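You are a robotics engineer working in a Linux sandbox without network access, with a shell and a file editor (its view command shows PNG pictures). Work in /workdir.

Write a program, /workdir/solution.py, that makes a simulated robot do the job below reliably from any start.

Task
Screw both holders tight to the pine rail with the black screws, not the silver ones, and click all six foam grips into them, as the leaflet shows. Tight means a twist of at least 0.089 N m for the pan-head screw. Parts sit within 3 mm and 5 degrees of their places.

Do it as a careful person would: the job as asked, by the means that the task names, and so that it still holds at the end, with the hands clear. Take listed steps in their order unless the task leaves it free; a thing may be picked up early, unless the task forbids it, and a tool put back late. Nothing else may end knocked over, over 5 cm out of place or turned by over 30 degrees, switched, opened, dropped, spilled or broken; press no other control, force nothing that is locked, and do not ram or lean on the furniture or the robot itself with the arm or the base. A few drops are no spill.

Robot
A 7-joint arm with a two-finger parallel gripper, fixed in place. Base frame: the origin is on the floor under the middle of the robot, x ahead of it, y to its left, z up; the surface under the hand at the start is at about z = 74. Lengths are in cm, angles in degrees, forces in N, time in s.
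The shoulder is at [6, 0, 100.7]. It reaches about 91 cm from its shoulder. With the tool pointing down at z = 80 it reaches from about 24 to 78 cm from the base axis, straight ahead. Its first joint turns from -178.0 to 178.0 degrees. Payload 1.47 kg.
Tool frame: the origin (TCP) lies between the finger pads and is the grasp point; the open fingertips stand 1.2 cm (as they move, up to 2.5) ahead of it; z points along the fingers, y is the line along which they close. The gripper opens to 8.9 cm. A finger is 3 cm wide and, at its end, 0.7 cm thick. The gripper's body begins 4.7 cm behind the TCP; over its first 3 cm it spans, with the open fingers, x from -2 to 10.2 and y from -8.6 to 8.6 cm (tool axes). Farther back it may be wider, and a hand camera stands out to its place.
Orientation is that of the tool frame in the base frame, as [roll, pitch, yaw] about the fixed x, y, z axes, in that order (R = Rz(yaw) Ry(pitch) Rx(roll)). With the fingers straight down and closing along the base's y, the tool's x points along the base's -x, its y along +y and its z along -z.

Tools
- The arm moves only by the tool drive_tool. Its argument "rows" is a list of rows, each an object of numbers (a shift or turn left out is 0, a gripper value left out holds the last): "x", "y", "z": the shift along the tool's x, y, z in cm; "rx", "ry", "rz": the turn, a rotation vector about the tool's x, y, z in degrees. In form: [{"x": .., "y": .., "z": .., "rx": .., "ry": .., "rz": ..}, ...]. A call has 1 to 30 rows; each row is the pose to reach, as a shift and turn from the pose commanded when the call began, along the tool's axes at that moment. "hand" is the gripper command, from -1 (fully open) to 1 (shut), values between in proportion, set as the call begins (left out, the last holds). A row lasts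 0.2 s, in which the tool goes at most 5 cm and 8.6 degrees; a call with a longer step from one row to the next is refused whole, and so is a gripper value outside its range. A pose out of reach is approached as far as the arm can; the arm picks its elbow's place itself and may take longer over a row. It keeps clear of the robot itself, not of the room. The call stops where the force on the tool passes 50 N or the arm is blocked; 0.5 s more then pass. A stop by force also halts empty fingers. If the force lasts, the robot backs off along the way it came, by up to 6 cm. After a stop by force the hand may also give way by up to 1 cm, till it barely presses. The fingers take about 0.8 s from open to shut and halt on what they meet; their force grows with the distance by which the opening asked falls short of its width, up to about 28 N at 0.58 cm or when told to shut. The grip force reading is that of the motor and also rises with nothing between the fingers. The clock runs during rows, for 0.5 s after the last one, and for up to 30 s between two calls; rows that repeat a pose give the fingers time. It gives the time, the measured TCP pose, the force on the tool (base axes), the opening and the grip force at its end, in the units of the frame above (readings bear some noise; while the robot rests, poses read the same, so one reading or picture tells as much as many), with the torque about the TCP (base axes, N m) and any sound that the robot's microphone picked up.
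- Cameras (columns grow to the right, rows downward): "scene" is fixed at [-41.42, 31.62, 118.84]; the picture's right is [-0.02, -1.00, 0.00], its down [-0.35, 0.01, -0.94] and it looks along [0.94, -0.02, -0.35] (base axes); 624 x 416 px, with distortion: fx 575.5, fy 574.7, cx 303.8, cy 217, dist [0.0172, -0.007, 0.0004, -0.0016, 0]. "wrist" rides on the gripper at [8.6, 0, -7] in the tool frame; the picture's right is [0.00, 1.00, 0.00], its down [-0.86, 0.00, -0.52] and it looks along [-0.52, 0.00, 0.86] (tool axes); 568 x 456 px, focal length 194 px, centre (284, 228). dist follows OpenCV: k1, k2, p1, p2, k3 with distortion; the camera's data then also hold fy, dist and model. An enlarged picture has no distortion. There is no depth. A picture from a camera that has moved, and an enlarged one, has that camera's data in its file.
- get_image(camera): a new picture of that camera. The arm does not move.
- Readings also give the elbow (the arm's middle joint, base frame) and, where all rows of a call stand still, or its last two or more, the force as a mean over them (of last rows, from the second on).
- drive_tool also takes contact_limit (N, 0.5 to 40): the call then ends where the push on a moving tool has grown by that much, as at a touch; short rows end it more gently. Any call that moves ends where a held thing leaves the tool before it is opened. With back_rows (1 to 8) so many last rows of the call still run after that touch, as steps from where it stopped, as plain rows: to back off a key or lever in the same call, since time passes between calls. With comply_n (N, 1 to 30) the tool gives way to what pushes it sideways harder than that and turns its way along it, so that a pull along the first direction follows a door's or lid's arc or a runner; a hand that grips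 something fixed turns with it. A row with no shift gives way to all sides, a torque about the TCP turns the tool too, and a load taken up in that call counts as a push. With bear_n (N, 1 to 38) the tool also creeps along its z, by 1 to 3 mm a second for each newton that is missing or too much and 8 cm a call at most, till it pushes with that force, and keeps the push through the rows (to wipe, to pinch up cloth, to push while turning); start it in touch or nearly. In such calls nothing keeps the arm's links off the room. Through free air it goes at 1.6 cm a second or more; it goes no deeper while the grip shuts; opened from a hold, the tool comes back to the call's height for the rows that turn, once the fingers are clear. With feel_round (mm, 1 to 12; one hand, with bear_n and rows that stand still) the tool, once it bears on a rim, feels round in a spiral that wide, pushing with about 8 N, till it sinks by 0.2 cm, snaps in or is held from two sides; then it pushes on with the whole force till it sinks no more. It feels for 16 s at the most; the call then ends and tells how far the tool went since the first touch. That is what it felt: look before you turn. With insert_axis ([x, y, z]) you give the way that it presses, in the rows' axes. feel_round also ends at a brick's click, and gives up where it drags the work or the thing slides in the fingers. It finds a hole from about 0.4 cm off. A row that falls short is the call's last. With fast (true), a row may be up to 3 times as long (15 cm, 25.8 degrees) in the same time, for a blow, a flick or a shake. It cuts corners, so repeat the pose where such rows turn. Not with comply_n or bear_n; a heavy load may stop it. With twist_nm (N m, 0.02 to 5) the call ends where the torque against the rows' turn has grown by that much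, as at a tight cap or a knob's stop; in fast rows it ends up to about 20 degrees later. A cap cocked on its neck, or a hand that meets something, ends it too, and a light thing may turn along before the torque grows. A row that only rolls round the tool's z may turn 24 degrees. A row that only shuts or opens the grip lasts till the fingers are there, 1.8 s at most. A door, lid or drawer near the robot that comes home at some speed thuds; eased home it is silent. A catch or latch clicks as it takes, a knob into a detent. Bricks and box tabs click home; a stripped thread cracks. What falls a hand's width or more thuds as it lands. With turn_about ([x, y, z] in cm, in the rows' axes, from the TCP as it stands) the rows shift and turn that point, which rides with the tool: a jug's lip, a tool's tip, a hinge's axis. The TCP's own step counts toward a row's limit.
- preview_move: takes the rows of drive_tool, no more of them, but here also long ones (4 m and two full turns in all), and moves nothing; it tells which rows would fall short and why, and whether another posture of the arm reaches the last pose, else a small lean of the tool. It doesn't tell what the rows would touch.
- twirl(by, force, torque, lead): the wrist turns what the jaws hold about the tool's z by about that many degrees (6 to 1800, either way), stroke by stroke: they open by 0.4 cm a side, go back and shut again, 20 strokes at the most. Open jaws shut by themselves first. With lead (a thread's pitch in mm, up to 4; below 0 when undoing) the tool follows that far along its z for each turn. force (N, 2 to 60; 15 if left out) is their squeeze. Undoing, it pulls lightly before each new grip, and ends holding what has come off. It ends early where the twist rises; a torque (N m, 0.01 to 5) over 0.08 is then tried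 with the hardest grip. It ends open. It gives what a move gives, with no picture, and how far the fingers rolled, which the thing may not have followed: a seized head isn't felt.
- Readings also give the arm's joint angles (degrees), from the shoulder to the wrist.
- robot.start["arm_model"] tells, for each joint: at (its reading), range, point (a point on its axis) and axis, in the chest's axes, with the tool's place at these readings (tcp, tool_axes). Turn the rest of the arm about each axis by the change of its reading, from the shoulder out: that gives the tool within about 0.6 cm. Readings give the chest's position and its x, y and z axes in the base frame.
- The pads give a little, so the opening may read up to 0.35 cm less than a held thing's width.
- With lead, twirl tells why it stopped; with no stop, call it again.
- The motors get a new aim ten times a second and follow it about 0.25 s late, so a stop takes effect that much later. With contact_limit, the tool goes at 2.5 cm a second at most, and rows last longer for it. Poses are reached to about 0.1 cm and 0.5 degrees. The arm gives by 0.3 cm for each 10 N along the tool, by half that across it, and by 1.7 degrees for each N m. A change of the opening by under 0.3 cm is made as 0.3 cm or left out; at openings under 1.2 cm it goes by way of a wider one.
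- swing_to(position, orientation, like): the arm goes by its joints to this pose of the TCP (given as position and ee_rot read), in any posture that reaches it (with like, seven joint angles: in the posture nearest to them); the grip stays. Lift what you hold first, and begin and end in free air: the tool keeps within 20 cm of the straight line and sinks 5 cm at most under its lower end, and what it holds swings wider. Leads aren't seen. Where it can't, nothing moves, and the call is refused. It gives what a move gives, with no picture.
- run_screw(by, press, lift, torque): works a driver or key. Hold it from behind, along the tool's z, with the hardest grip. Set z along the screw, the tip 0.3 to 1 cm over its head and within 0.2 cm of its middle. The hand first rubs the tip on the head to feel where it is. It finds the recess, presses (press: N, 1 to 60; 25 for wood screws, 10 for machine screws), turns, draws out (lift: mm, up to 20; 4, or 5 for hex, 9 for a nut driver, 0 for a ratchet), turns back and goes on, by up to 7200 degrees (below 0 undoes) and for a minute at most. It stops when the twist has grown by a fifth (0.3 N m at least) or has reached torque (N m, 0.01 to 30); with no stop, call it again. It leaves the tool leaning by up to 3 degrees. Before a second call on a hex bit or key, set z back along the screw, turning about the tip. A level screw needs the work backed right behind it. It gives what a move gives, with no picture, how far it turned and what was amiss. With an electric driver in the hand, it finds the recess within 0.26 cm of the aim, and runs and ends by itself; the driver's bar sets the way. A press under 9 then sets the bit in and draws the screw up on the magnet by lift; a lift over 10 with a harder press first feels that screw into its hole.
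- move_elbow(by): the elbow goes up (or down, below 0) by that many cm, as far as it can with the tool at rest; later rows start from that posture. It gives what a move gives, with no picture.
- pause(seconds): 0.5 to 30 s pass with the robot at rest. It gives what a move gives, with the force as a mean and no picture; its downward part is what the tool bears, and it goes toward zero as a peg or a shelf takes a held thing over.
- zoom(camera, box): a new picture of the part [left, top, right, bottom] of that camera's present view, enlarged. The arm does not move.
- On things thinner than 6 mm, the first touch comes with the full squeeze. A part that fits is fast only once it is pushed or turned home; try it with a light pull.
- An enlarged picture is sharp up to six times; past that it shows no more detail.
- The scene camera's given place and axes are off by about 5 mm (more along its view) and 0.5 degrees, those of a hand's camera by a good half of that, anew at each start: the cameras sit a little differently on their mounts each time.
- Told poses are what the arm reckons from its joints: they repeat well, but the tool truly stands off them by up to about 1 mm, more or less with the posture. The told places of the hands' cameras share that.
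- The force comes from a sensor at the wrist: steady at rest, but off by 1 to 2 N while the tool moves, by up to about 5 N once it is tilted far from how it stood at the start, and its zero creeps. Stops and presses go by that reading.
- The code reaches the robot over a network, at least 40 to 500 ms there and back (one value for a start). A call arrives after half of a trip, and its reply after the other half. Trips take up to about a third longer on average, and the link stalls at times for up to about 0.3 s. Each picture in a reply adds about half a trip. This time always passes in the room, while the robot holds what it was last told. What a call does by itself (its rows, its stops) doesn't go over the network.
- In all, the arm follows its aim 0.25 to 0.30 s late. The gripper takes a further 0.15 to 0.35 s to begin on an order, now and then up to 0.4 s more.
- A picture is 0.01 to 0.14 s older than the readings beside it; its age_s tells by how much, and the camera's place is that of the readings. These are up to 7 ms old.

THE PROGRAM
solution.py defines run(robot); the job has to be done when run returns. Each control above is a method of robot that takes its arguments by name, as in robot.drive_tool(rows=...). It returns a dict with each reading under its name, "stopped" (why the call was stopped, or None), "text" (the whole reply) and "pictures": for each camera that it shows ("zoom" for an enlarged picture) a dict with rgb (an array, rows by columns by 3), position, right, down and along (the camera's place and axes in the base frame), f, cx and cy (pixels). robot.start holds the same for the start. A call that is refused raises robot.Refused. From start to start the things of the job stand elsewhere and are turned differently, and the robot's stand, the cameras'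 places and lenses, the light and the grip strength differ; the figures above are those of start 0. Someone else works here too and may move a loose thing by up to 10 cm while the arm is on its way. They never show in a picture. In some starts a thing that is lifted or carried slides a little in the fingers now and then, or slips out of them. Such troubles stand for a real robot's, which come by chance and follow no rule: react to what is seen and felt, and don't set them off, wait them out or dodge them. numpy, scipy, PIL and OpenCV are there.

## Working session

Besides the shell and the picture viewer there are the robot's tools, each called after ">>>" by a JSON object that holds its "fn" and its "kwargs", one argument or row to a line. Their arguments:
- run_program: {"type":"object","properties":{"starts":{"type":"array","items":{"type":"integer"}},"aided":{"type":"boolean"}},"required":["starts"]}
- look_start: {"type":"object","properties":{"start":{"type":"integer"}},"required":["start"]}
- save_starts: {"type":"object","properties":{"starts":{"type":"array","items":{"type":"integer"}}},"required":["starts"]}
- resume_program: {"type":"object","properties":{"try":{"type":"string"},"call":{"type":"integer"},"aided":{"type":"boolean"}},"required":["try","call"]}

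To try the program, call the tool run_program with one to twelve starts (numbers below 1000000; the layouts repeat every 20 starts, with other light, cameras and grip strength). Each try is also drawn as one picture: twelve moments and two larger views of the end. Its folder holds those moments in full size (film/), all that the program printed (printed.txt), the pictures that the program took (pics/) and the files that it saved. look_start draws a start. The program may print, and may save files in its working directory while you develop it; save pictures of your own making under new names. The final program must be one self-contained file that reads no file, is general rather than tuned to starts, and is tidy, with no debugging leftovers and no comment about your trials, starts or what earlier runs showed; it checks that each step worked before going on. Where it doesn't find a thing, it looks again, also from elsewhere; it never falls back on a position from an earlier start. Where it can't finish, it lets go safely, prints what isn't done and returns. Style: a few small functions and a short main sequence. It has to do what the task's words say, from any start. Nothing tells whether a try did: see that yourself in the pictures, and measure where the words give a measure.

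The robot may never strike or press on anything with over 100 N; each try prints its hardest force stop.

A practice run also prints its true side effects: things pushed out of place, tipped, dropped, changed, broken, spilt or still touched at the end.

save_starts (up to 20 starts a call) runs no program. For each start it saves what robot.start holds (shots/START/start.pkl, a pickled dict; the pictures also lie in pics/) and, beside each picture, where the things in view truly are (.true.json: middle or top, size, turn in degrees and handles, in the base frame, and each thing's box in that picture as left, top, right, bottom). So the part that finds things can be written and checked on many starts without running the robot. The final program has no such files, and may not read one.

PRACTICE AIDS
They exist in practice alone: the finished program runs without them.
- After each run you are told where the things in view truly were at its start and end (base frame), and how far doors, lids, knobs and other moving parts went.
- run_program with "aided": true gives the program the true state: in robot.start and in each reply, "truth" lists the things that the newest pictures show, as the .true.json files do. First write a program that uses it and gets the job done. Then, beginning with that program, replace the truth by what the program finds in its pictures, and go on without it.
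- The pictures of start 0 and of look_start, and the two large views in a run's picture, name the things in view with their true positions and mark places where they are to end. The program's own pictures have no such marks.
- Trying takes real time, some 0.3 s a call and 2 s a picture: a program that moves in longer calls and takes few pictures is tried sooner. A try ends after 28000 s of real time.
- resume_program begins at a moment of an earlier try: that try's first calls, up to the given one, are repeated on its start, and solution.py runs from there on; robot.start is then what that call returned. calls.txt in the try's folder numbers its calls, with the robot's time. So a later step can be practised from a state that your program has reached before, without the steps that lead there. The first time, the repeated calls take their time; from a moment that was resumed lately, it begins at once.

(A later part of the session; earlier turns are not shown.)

View /workdir/tmp/a.png

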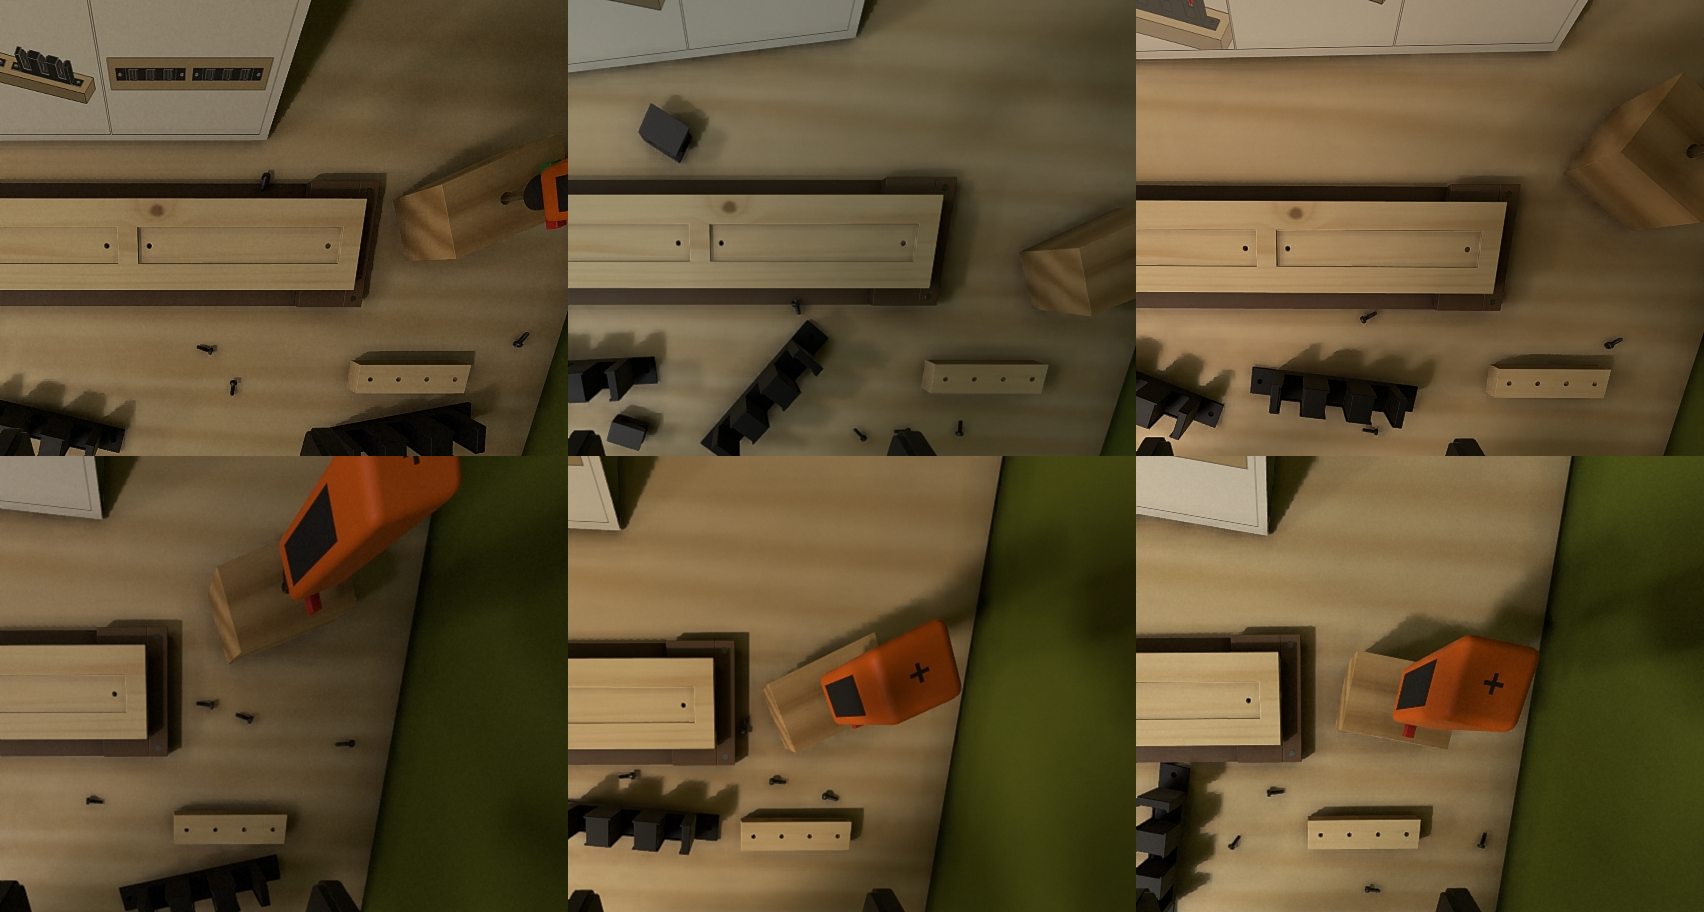

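```bash
cd /workdir && ls && cat dev/base.py && cat src/a_geometry.py src/b_shapes.py
```

```text
dev
pics
runs
shots
solution.py
src
start0
surv
tmp
import pickle
import numpy as np
import cv2
from scipy.spatial.transform import Rotation as Rot
np.set_printoptions(precision=2, suppress=True, linewidth=170)
UP = np.array([0, 0, 1.0])

def heading(yaw):
    return np.array([np.cos(np.radians(yaw)), np.sin(np.radians(yaw)), 0.0])

def yaw_of(v):
    return float(np.degrees(np.arctan2(v[1], v[0])))

def turn(axis, deg):
    return cv2.Rodrigues(np.asarray(axis, float) * np.radians(deg))[0]

def down(yaw, lean=0.0):
    """tool x (camera side) heads to yaw; lean>0 tips fingers toward yaw (camera side up)."""
    x = heading(yaw)
    return np.column_stack([x, np.cross(-UP, x), -UP]) @ turn([0, 1, 0], lean)

class Chain:
    def __init__(s, start):
        m = start['arm_model']
        s.at = np.array(m['at']); s.lim = np.array(m['range'])
        o = np.array(start['chest position'])
        s.pt = np.array(m['point']) + o; s.ax = np.array(m['axis']); s.ax /= np.linalg.norm(s.ax, axis=1)[:, None]
        s.tcp = np.array(m['tcp']) + o; s.R0 = Rot.from_matrix(np.array(m['tool_axes']).T).as_matrix()
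    def fk(s, q):
        R = np.eye(3); t = np.zeros(3); P = []; A = []
        for p, a, d in zip(s.pt, s.ax, q - s.at):
            P.append(R @ p + t); A.append(R @ a)
            Q = turn(a, d); t = t + R @ (p - Q @ p); R = R @ Q
        return R @ s.tcp + t, R @ s.R0, np.array(P), np.array(A)
    def ik(s, p, R, q, n=60, margin=4):
        q = np.array(q, float)
        for _ in range(n):
            p1, R1, P, A = s.fk(q)
            e = np.r_[p - p1, 25 * Rot.from_matrix(R @ R1.T).as_rotvec()]
            if np.linalg.norm(e) < 0.02: return q
            J = np.vstack([np.cross(A, p1 - P).T, 25 * A.T])
            dq = np.degrees(J.T @ np.linalg.solve(J @ J.T + 0.5 * np.eye(6), e))
            q = np.clip(q + dq * min(1, 20 / np.abs(dq).max()), s.lim[:, 0] + margin, s.lim[:, 1] - margin)
        return None
    def posture(s, p, R):
        az = yaw_of(p - 24.7 * R[:, 2] - s.pt[0])
        j7 = (az - yaw_of(np.cross(UP, R[:, 1])) + 180) % 360 - 180
        return s.ik(p, R, [az, 10, 0, 90, 0, 70, np.clip(j7, -170, 170)])

class Arm:
    def __init__(s, robot):
        s.r = robot; s.truth = {}; s.note(robot.start); s.n = 0
        s.chain = Chain(robot.start) if 'arm_model' in robot.start else None
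    def note(s, rep):
        s.rep = rep
        s.p = np.array(rep['position'], float)
        s.R = Rot.from_euler('xyz', rep['ee_rot'], degrees=True).as_matrix()
        return rep
    def brief(s, tag=''):
        r = s.rep
        extra = [l for l in r['text'].split('\n') if not l.startswith(('time_s','position','ee_rot','force:','wrist_t','gripper_w','finger_f','joint','elbow','chest'))]
        print(tag, r['time_s'], s.p, r['ee_rot'], 'F', r['force'], 'T', r['wrist_torque'], 'w', r['gripper_width'], r['finger_force'], 'q', np.round(r['joint angles']).astype(int), [e[:400] if not e.startswith('stopped') else e[:70] for e in extra] or '')
    def go(s, p=None, R=None, step=4.0, spin=8.0, hold=0, **kw):
        R = s.R if R is None else R
        p = s.p if p is None else np.array(p, float)
        while True:
            d = s.R.T @ (p - s.p); w = Rot.from_matrix(s.R.T @ R).as_rotvec(degrees=True)
            n = int(max(1, np.ceil(np.linalg.norm(d) / step), np.ceil(np.linalg.norm(w) / spin)))
            rows = [dict(zip(['x','y','z','rx','ry','rz'], map(float, np.r_[d, w] * min(k, n) / n))) for k in range(1, min(n + hold, 30) + 1)]
            rep = s.note(s.r.drive_tool(rows=rows, **kw))
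            if n <= 30 or rep['stopped']: return rep
    def grip(s, width, n=4):
        return s.note(s.r.drive_tool(rows=[{}] * n, hand=float(np.clip(1 - 2 * width / 8.87, -1, 1))))
    def swing(s, p, R, q=None):
        p = np.array(p, float)
        q = s.chain.posture(p, R) if q is None else q
        kw = {} if q is None else dict(like=[float(v) for v in q])
        return s.note(s.r.swing_to(position=[float(v) for v in p], orientation=[float(v) for v in Rot.from_matrix(R).as_euler('xyz', degrees=True)], **kw))
    def shot(s, name=None, cam='wrist', box=None):
        rep = s.r.get_image(camera=cam) if box is None else s.r.zoom(camera=cam, box=[int(round(v)) for v in box])
        pic = rep['pictures'][cam if box is None else 'zoom']
        s.seen = rep.get('truth', [])
        for t in s.seen: s.truth[(t['name'], tuple(t['centre']))] = t
        if name: pickle.dump(dict(pic=pic, p=s.p, R=s.R, truth=s.seen, rep=s.rep), open(name + '.pkl', 'wb'))
        return pic
    def zoom_at(s, name, X, k, cam='wrist', scene=None):
        if cam == 'wrist':
            d = s.R.T @ (np.array(X) - s.p) - [8.67, 0, -7]
            c = np.array([[0, 1, 0], [-0.857, 0, -0.515], [-0.515, 0, 0.857]]) @ d
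            u, v, W, H = 284 + 193.6 * c[0] / c[2], 228 + 193.6 * c[1] / c[2], 568, 456
        else:
            (u, v), W, H = project(scene, X), 624, 416
        w, h = W / k / 2, H / k / 2
        u = np.clip(u, w, W - w); v = np.clip(v, h, H - h)
        return s.shot(name, cam, [u - w, v - h, u + w, v + h])
    def things(s, name):
        return [t for t in s.truth.values() if t['name'] == name]

def project(pic, X):
    c = (np.array(X, float) - pic['position']) @ np.array([pic['right'], pic['down'], pic['along']]).T
    return c[..., :2] / c[..., 2:] * pic['f'] + [pic['cx'], pic['cy']]

def on_plane(pic, uv, z):
    d = np.array([(uv[0] - pic['cx']) / pic['f'], (uv[1] - pic['cy']) / pic['f'], 1]) @ np.array([pic['right'], pic['down'], pic['along']])
    return pic['position'] + d * (z - pic['position'][2]) / d[2]

def frame(c, yaw):
    c = np.array([c[0], c[1], 0.0]); u = heading(yaw); v = np.cross(UP, u)
    if v @ c < 0: u, v = -u, -v
    return (lambda a, b, z: c + a * u + b * v + z * UP), yaw_of(v)
import itertools

import cv2
import numpy as np
from scipy.optimize import least_squares
from scipy.spatial.transform import Rotation

# ---------------------------------------------------------------- geometry
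# Lengths are in cm, angles in degrees; a pose is a 4 x 4 matrix.

X, Y, Z = np.eye(3)
inverse, norm = np.linalg.inv, np.linalg.norm


def heading(yaw):
    return np.array([np.cos(np.radians(yaw)), np.sin(np.radians(yaw)), 0.0])


def yaw_of(vector):
    return np.degrees(np.arctan2(vector[1], vector[0]))


def wrap(angle, period=360):
    return (angle + period / 2) % period - period / 2


def shift(vector):
    pose = np.eye(4)
    pose[:3, 3] = vector
    return pose


def turn(vector):
    pose = np.eye(4)
    pose[:3, :3] = cv2.Rodrigues(np.radians(np.array(vector, float)))[0]
    return pose


def turn_of(pose):
    return Rotation.from_matrix(pose[:3, :3]).as_rotvec(degrees=True)


def origin(pose):
    return pose[:3, 3]


def axis(pose, vector):
    return pose[:3, :3] @ vector


def apply(pose, points):
    return np.asarray(points) @ pose[:3, :3].T + pose[:3, 3]


def level(point, yaw):
    return shift(point) @ turn(yaw * Z)


def hand_at(point, yaw, lean=0.0, spot=(0, 0, 0)):
    """Tool pose with its `spot` at `point`, the camera side toward `yaw`, the fingers leaning that way."""
    return level(point, yaw) @ turn(180 * X) @ turn(lean * Y) @ shift(-np.array(spot))


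def box(xs, ys, zs):
    return np.array(list(itertools.product(xs, ys, zs)), float)


def prism(outline, ys):
    return np.array([(x, y, z) for x, z in outline for y in ys], float)


def lathe(*rings):
    return np.array([radius * heading(a) + z * Z for radius, z in rings for a in range(0, 360, 20)])


# ---------------------------------------------------------------- shapes, as lists of convex pieces

# The rail's frame: x along it to the right, y away from the robot, z up from the bench top.
RAIL_TOP, SEAT = 3.8, 3.5
HOLDER_AT, HOLE_AT, SLOT_AT = (-11.6, 11.6), (-9.4, 9.4), (-5.2, 0.0, 5.2)
# A holder's origin is under its middle.
HOLDER_TOP, TAB = 6.0, 0.3
HOLDER = [box((-10.4, 10.4), (-1.7, 1.7), (0, TAB)), box((-7.45, 7.45), (-1.7, 1.7), (0, 1.9))] + [
    box((side * a, side * b), (-1.7, 1.7), (0, HOLDER_TOP))
    for side in (-1, 1) for a, b in ((1.15, 4.05), (6.35, 7.45))]
# A foam grip's origin is its middle; z points to the notch, y runs along the notch.
FOAM = [prism([(side * x, z) for x, z in ((0, -2.1), (1.1, -2.1), (1.3, -1.9), (1.3, 2.1), (0.75, 2.1), (0, 1.0))],
              (-1.4, 1.4)) for side in (-1, 1)]
# A screw's origin is the middle of its head; z points away from the tip.
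SCREW_TIP = 1.82
SCREW = [lathe((0.45, -0.22), (0.45, 0.1), (0.35, 0.22)), lathe((0.235, -0.22), (0.235, -1.68), (0.16, -SCREW_TIP))]
# The driver's origin is the tip of its bit; z points up the handle.


def fingertip(width):
    """How far the fingertips stand ahead of the TCP at an opening."""
    return np.interp(width, (0, 2.8, 4, 6, 7.5, 8.87), (2.5, 2.52, 2.44, 2.12, 1.72, 1.2))


def hand_shape(width):
    inner, tip = width / 2, fingertip(width)
    pieces = [prism(((-2.2, -4.7), (2.2, -4.7), (3.7, -15), (-3.7, -15)), (-5.1, 5.1))]
    for side in (-1, 1):
        plate = ((-1.5, tip - 3.8), (1.5, tip - 3.8), (1.5, tip - .2), (1.3, tip), (-1.3, tip), (-1.5, tip - .2))
        knuckle = box((-.7, .7), (inner * .77 + 5.3,), (tip - 6.2, tip - 7.2))
        pieces += [piece * (1, side, 1) for piece in (
            prism(plate, (inner, inner + .7)),
            box((-.75, .75), (inner + .7, inner + 1.4), (tip - 3.8, tip - .8)),
            box((-1.3, 1.3), (inner + .2, inner + 1.7), (tip - 3.8, tip - 7)),
            np.vstack([knuckle, box((-.8, .8), (inner + 1.5,), (tip - 3.9, tip - 7.2))]))]
    return pieces
```

```bash
cd /workdir && cat src/d_vision.py dev/lib.py tmp/t.py tmp/cal.py dev/vis.py dev/mont.py; cat solution.py | tail -70
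```

```text
# ---------------------------------------------------------------- pictures


class View:
    """A picture and its camera. `mount` corrects the told camera: shifts and turns in its own axes."""

    def __init__(self, picture, mount, tool, width):
        self.picture, self.tool, self.width = picture, tool, width
        told = np.array([picture['right'], picture['down'], picture['along']])
        self.eye = picture['position'] + mount[:3] @ told
        self.axes = turn(mount[3:])[:3, :3].T @ told
        self.f, self.middle = picture['f'], np.array([picture['cx'], picture['cy']]) - 0.5
        self.rgb = picture['rgb']

    def pixels(self, points):
        seen = (points - self.eye) @ self.axes.T
        return seen[..., :2] / np.maximum(seen[..., 2:], 0.5) * self.f + self.middle

    def mask(self, shape, pose, grow=0):
        mask = np.zeros(self.rgb.shape[:2], np.uint8)
        for piece in shape:
            hull = cv2.convexHull(np.int32(self.pixels(apply(pose, piece)) * 8))
            cv2.fillConvexPoly(mask, hull, 1, shift=3)
        return cv2.dilate(mask, np.ones((2 * grow + 1,) * 2, np.uint8))

    def clear(self):
        """1 where the hand hides nothing."""
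        return 1 - self.mask(hand_shape(self.width), self.tool, round(2 + self.f / 200))

    def grey(self):
        return cv2.GaussianBlur(self.rgb.mean(2, dtype=np.float32), (0, 0), 0.8)

    def logs(self):
        return np.log(cv2.GaussianBlur(np.float32(self.rgb), (0, 0), 1.0) + 8).transpose(2, 0, 1)

    def woodiness(self):
        """High on wood, lit or shaded; low on black and grey things."""
        red, _, blue = self.logs()
        return red - 0.65 * blue


def sample(image, pixels):
    return cv2.remap(image, np.float32(pixels), None, cv2.INTER_LINEAR)


def grid(pose, half_x, half_y, step):
    """Points on the xy plane of a pose; rows run along y, columns along x."""
    xs, ys = (np.arange(-round(half / step), round(half / step) + 1) * step for half in (half_x, half_y))
    return apply(pose, xs[None, :, None] * X + ys[:, None, None] * Y)


def find_hole(view, near, radius, reach):
    """The middle of a dark round hole in the level plane through `near`, and how clear its rim is (0 to 1)."""
    step = radius / 25
    points = grid(shift(near), reach + radius, reach + radius, step)
    down, right = np.gradient(cv2.GaussianBlur(np.log(sample(view.grey(), view.pixels(points)) + 15), (0, 0), 1.2))
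    score = 0
    for x, y, _ in map(heading, range(0, 360, 10)):
        rim = np.tanh((right * x + down * y) / 0.06)
        score += cv2.warpAffine(rim, np.float32([[1, 0, -25 * x], [0, 1, -25 * y]]), rim.shape) / 36
    return points[np.unravel_index(score.argmax(), score.shape)], score.max()


def outline(view, shape, pose, clear):
    """Visible points on a shape's outline: in the shape's frame, in pixels, and their outward normals."""
    found = []
    for piece in shape:
        corners = view.pixels(apply(pose, piece))
        ring = cv2.convexHull(np.float32(corners), returnPoints=False)[:, 0]
        ring = np.r_[ring, ring[0]]
        sides = np.diff(corners[ring], axis=0)
        lengths = norm(sides, axis=1) + 1e-9
        places = np.interp(np.arange(1, lengths.sum() - .1, 3), np.r_[0, lengths.cumsum()], np.arange(len(ring)))
        side, part = places.astype(int), places[:, None] % 1
        normals = sides[side, ::-1] * (1, -1) / lengths[side, None]
        found.append(np.c_[piece[ring[side]] * (1 - part) + piece[ring[side + 1]] * part, normals])
    points, normals = np.hsplit(np.vstack(found + [np.zeros((1, 5))]), [3])
    pixels = view.pixels(apply(pose, points))
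    keep = sample(clear & ~view.mask(shape, pose), [pixels + 2.5 * normals])[0] & sample(clear, [pixels])[0] > 0
    return points[keep], pixels[keep], normals[keep]


def find_steps(image, pixels, normals, reach):
    """Along each normal, where the image rises most steeply, and how steeply."""
    along = np.arange(-np.ceil(reach) - 1, np.ceil(reach) + 1.1, 0.5)
    lines = pixels[:, None] + along[None, :, None] * normals[:, None]
    profile = sum(sample(image, lines + k * normals[:, None, ::-1] * (1, -1)) for k in (-1.2, 0, 1.2)) / 3
    slope, along = (profile[:, 2:] - profile[:, :-2]), along[1:-1]
    best = (slope * np.exp(-0.5 * (along / reach) ** 2))[:, 1:-1].argmax(1) + 1
    before, peak, after = (slope[np.arange(len(best)), best + k] for k in (-1, 0, 1))
    return along[best] + np.clip(0.25 * (after - before) / np.maximum(2 * peak - before - after, 1e-6), -.5, .5), peak


def fit_outline(views, shape, guess, slack, reach, tone=View.woodiness):
    """Fit a shape, lower in `tone` than its background, to its outline in the views.

    `slack` tells how far the guess may be off (shifts and turns in the shape's axes), `reach` how far to
    look for the outline. Returns the pose and the share of the outline that was found there.
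    """
    def posed(change):
        return guess @ shift(change[:3] * slack[:3]) @ turn(change[3:] * slack[3:])

    def misses(change):
        pose = posed(change)
        return np.concatenate([((view.pixels(apply(pose, points)) - marks) * normals).sum(1)
                               for view, points, marks, normals in edges])

    layers = [(view, view.clear(), tone(view), view.grey()) for view in views]
    change, share = np.zeros(6), 0.0
    for part in (1, 1, 0.5, 0.25, 0.1, 0):
        edges, spreads, count = [], [], 0
        for view, clear, toned, grey in layers:
            points, pixels, normals = outline(view, shape, posed(change), clear)
            if len(points):
                span = max(2.5, part * reach * view.f / norm(origin(guess) - view.eye))
                by_grey = part == 0 and tone is View.woodiness
                offsets, slopes = find_steps(grey if by_grey else toned, pixels, normals, span)
                sharp = slopes > (1.2 if by_grey else 0.025)
                edges.append((view, points[sharp], (pixels + offsets[:, None] * normals)[sharp], normals[sharp]))
                spreads += [span / 3] * sharp.sum()
                count += len(points)
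        if len(spreads) < 8:
            return guess, 0.0
        for _ in range(3):
            miss = misses(change)
            slopes = np.array([(misses(change + 1e-3 * step) - miss) * 1e3 for step in np.eye(6)])
            weighted = slopes / (np.square(spreads) + miss ** 2) / 8
            change = change - np.linalg.solve(weighted @ slopes.T + np.eye(6), weighted @ miss + change)
        share = (np.abs(misses(change)) < 1.5).sum() / count
    return posed(change), share


import sys, glob, pickle, time
for f in sorted(glob.glob('/workdir/src/*.py')): exec(compile(open(f).read(), f, 'exec'))
np.set_printoptions(precision=2, suppress=True, linewidth=170)
def load(f): return pickle.load(open(f,'rb'))
def oldview(f, mount=np.zeros(6)):
    d=load(f); T=np.eye(4); T[:3,:3]=d['R']; T[:3,3]=d['p']
    return View(d['pic'],np.array(mount),T,d['rep']['gripper_width'])
def mont(ims, cols, out, scale=1):
    w=max(i.shape[1] for i in ims); h=max(i.shape[0] for i in ims)
    M=np.zeros((h*((len(ims)+cols-1)//cols),w*cols,3),np.uint8)
    for k,i in enumerate(ims):
        if i.ndim==2: i=np.dstack([i]*3)
        M[k//cols*h:k//cols*h+i.shape[0],k%cols*w:k%cols*w+i.shape[1]]=np.clip(i,0,255)
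    if scale!=1: M=cv2.resize(M,None,fx=scale,fy=scale,interpolation=cv2.INTER_AREA)
    cv2.imwrite(out,M[...,::-1])
def draw(view, *items, gamma=.6):
    im=np.ascontiguousarray((255*(view.rgb/255.)**gamma).astype(np.uint8))
    for k,(shape,pose) in enumerate(items):
        _,px,n=outline(view,shape,pose,np.ones(im.shape[:2],np.uint8))
        for p in np.round(px).astype(int):
            if 0<=p[0]<im.shape[1] and 0<=p[1]<im.shape[0]: im[p[1],p[0]]=[(255,0,0),(0,255,0),(0,128,255)][k%3]
    return im
M1=np.array([-0.098, 0.058, 0.422, 0.371, -0.016, 0.299])
exec(open('dev/lib.py').read())
D='runs/006_start1/'
ims=[]
vs=[oldview(D+n+'.pkl',M1) for n in ['holder_top','holder_side','holder_side1','holder_top-1']]
t=time.time()
T,q=fit_outline(vs,HOLDER,level([26.4,31.5,74],-50),np.array([1,1,.3,0,0,5]),.8); print(origin(T),yaw_of(axis(T,X)),q,time.time()-t)
ims+=[draw(v,(HOLDER,T),(hand_shape(v.width),v.tool)) for v in vs[1:]]
v=vs[2]
g=grid(T@shift([6,-1.7,3])@turn(-90*X),5.6,4.5,.02); im=(255*(sample(v.rgb,v.pixels(g))/255.)**.5).astype(np.uint8); im[25::50,::3]=(0,255,255); im[::3,30::50]=(0,255,255); ims[0]=im
vs=[oldview(D+n+'.pkl',M1) for n in ['screw_top','screw_side']]
G=level([54.4,8.2,74.47],78+10)@turn(81*Y)
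T,q=fit_outline(vs,SCREW,G,np.array([.5,.5,.5,20,20,0]),.3); print(origin(T),axis(T,Z),q)
ims+=[draw(v,(SCREW,T)) for v in vs[1:]]
D='runs/005_start1/'
vs=[oldview(D+n+'.pkl',M1) for n in ['foam_top','foam_side']]
for y in (130,-50):
    T,q=fit_outline(vs,FOAM,level([11.2,62.2,75.3],y+5)@turn(90*Y),np.array([.1,1,1,10,0,0]),.6); print(origin(T),yaw_of(axis(T,Z)),q)
    ims+=[draw(vs[1],(FOAM,T))]
mont(ims,3,'tmp/a.png')
import sys; sys.path.insert(0,'dev')
from vis import *
exec(open('dev/vision.py').read())
D='runs/008_start1/'
pics=[load(D+f'cal{k}.pkl')['pic'] for k in range(10)]
print([(p['f'],p['cx'],p['cy'],p['rgb'].shape) for p in pics[:2]])
X=np.array([52.5,35.1,77.5]); obs=[]
for p in pics:
    v=View(p); o=[]
    for s in (-1,1):
        h,q=find_hole(v,X+2.2*s*heading(-45)); o.append(v.pixels(h)); print(h,round(q,2),end=' ')
    print(); obs.append(np.array(o))
def res(x,K):
    H=x[6:9]+np.outer([-x[10],x[10]],heading(x[9]))
    return np.concatenate([((View(pics[k],x[:6]).pixels(H)-obs[k])/pics[k]['f']*np.linalg.norm(pics[k]['position']-X)*10).ravel() for k in K]+[x[:6]*.1])
np.set_printoptions(precision=3)
for K in [range(10),[0,1,2,3],[0,1,2,3,4],[0,1,2,3,4,5,6],[4,5,6,7,8,9]]:
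    r=least_squares(res,np.r_[np.zeros(6),X,-45,2.2],args=(K,)); print(r.x); print(np.round(r.fun[:-6],2))
import sys; sys.path.insert(0,'/workdir/dev')
from base import *
def load(f): return pickle.load(open(f,'rb'))
def rect(pic, O, ex, ey, xr, yr, s, grid=1.0, gamma=0.55):
    """plane picture, x right, y down, s px/cm"""
    xs=np.arange(xr[0],xr[1],1/s); ys=np.arange(yr[0],yr[1],1/s)
    X=np.array(O)+xs[None,:,None]*np.array(ex)+ys[:,None,None]*np.array(ey)
    uv=project(pic,X).astype(np.float32)
    im=cv2.remap(pic['rgb'],uv[...,0],uv[...,1],cv2.INTER_CUBIC)
    im=(255*(im/255.)**gamma).astype(np.uint8)
    if grid:
        o=im.copy()
        for x in np.arange(np.ceil(xr[0]/grid)*grid,xr[1],grid):
            c=int(round((x-xr[0])*s)); cv2.line(o,(c,0),(c,im.shape[0]),(0,255,255) if abs(x)>1e-6 else (255,0,0),1)
        for y in np.arange(np.ceil(yr[0]/grid)*grid,yr[1],grid):
            c=int(round((y-yr[0])*s)); cv2.line(o,(0,c),(im.shape[1],c),(0,255,255) if abs(y)>1e-6 else (255,0,0),1)
        im=cv2.addWeighted(im,.7,o,.3,0)
        for x in np.arange(np.ceil(xr[0]/grid)*grid,xr[1],grid):
            cv2.putText(im,'%g'%x,(int((x-xr[0])*s)+2,10),0,.35,(255,255,0))
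        for y in np.arange(np.ceil(yr[0]/grid)*grid,yr[1],grid):
            cv2.putText(im,'%g'%y,(2,int((y-yr[0])*s)-2),0,.35,(255,255,0))
    return im
def mont(ims, cols, out):
    w=max(i.shape[1] for i in ims); h=max(i.shape[0] for i in ims)
    M=np.zeros((h*((len(ims)+cols-1)//cols),w*cols,3),np.uint8)
    for k,i in enumerate(ims):
        if i.ndim==2: i=np.dstack([i]*3)
        M[k//cols*h:k//cols*h+i.shape[0],k%cols*w:k%cols*w+i.shape[1]]=i
    cv2.imwrite(out,M[...,::-1])
import sys
from PIL import Image, ImageDraw
out, cols = sys.argv[1], int(sys.argv[2]); fs = sys.argv[3:]
ims=[Image.open(f).convert('RGB') for f in fs]
w=max(i.width for i in ims); h=max(i.height for i in ims)
M=Image.new('RGB',(w*cols,h*((len(ims)+cols-1)//cols)))
for k,i in enumerate(ims):
    ImageDraw.Draw(i).text((2,2),fs[k].split('/')[-1],fill=(0,255,255))
    M.paste(i,(k%cols*w,k//cols*h))
M.save(out)
        p = s.p if p is None else np.array(p, float)
        while True:
            d = s.R.T @ (p - s.p); w = Rot.from_matrix(s.R.T @ R).as_rotvec(degrees=True)
            n = int(max(1, np.ceil(np.linalg.norm(d) / step), np.ceil(np.linalg.norm(w) / spin)))
            rows = [dict(zip(['x','y','z','rx','ry','rz'], map(float, np.r_[d, w] * min(k, n) / n))) for k in range(1, min(n + hold, 30) + 1)]
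            rep = s.note(s.r.drive_tool(rows=rows, **kw))
            if n <= 30 or rep['stopped']: return rep
    def grip(s, width, n=4):
        return s.note(s.r.drive_tool(rows=[{}] * n, hand=float(np.clip(1 - 2 * width / 8.87, -1, 1))))
    def swing(s, p, R, q=None):
        p = np.array(p, float)
        q = s.chain.posture(p, R) if q is None else q
        kw = {} if q is None else dict(like=[float(v) for v in q])
        return s.note(s.r.swing_to(position=[float(v) for v in p], orientation=[float(v) for v in Rot.from_matrix(R).as_euler('xyz', degrees=True)], **kw))
    def shot(s, name=None, cam='wrist', box=None):
        rep = s.r.get_image(camera=cam) if box is None else s.r.zoom(camera=cam, box=[int(round(v)) for v in box])
        pic = rep['pictures'][cam if box is None else 'zoom']
        s.seen = rep.get('truth', [])
        for t in s.seen: s.truth[(t['name'], tuple(t['centre']))] = t
        if name: pickle.dump(dict(pic=pic, p=s.p, R=s.R, truth=s.seen, rep=s.rep), open(name + '.pkl', 'wb'))
        return pic
    def zoom_at(s, name, X, k, cam='wrist', scene=None):
        if cam == 'wrist':
            d = s.R.T @ (np.array(X) - s.p) - [8.67, 0, -7]
            c = np.array([[0, 1, 0], [-0.857, 0, -0.515], [-0.515, 0, 0.857]]) @ d
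            u, v, W, H = 284 + 193.6 * c[0] / c[2], 228 + 193.6 * c[1] / c[2], 568, 456
        else:
            (u, v), W, H = project(scene, X), 624, 416
        w, h = W / k / 2, H / k / 2
        u = np.clip(u, w, W - w); v = np.clip(v, h, H - h)
        return s.shot(name, cam, [u - w, v - h, u + w, v + h])
    def things(s, name):
        return [t for t in s.truth.values() if t['name'] == name]

def project(pic, X):
    c = (np.array(X, float) - pic['position']) @ np.array([pic['right'], pic['down'], pic['along']]).T
    return c[..., :2] / c[..., 2:] * pic['f'] + [pic['cx'], pic['cy']]

def on_plane(pic, uv, z):
    d = np.array([(uv[0] - pic['cx']) / pic['f'], (uv[1] - pic['cy']) / pic['f'], 1]) @ np.array([pic['right'], pic['down'], pic['along']])
    return pic['position'] + d * (z - pic['position'][2]) / d[2]

def frame(c, yaw):
    c = np.array([c[0], c[1], 0.0]); u = heading(yaw); v = np.cross(UP, u)
    if v @ c < 0: u, v = -u, -v
    return (lambda a, b, z: c + a * u + b * v + z * UP), yaw_of(v)
def run(robot):
    a = Arm(robot)
    az = yaw_of(a.p - [6, 0, 0])
    a.go([a.p[0], a.p[1], 112])
    a.swing(np.array([6, 0, 112]) + 45 * heading(az), down(az, 15))
    a.shot('first')
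    for d in (-30, 30):
        if a.things('rack top rail'): break
        a.swing(np.array([6, 0, 112]) + 45 * heading(az + d), down(az + d, 15)); a.shot('first%d' % d)
    t = a.things('rack top rail')[0]
    W, out = frame(t['centre'], t['yaw'])
    for k, u in enumerate([-40, -18, 4, 26]):
        a.go(W(u, -9, 106), down(out, 15))
        a.shot(f'view{k}')
        if k > 1:
            a.shot(f'view{k}z', box=[190, 20, 510, 277])
    pickle.dump(a.truth, open('truth.pkl', 'wb'))
    X = W(0, 0, 77.5)
    for k, (dy, lean, h) in enumerate([(0, 15, 24), (-90, 25, 10), (0, -15, 9), (90, 25, 10)]):
        R = down(out + dy, lean)
        a.swing(X - h * R[:, 2], R); a.zoom_at(f'cal{k}', X, 5)
        if k == 0:
            a.zoom_at('calL', W(-21, 0, 77.5), 5); a.zoom_at('calR', W(21, 0, 77.5), 5)
    a.grip(2.8); a.zoom_at('tips', a.p + 1.5 * a.R[:, 2], 4)
```

View /workdir/start0/pics/000_scene.png

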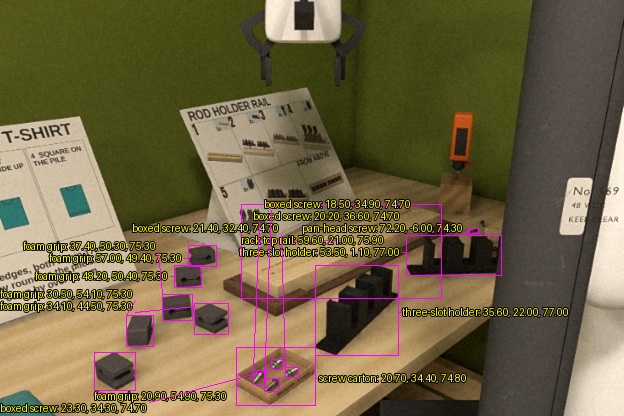

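```bash
cd /workdir && sed -i 's/,(hand_shape(v.width),v.tool))/)/' tmp/t.py && python tmp/t.py
```

```text
[26.26 31.79 74.1 ] -52.54303402958459 0.8340399757722592 0.08591556549072266
[54.56  8.33 74.54] [0.2  0.96 0.19] 0.7127272727272728
[11.04 62.37 75.33] 129.8341540048435 0.6935779816513762
[11.03 62.39 75.33] -50.05739796681823 0.7775735294117647
```

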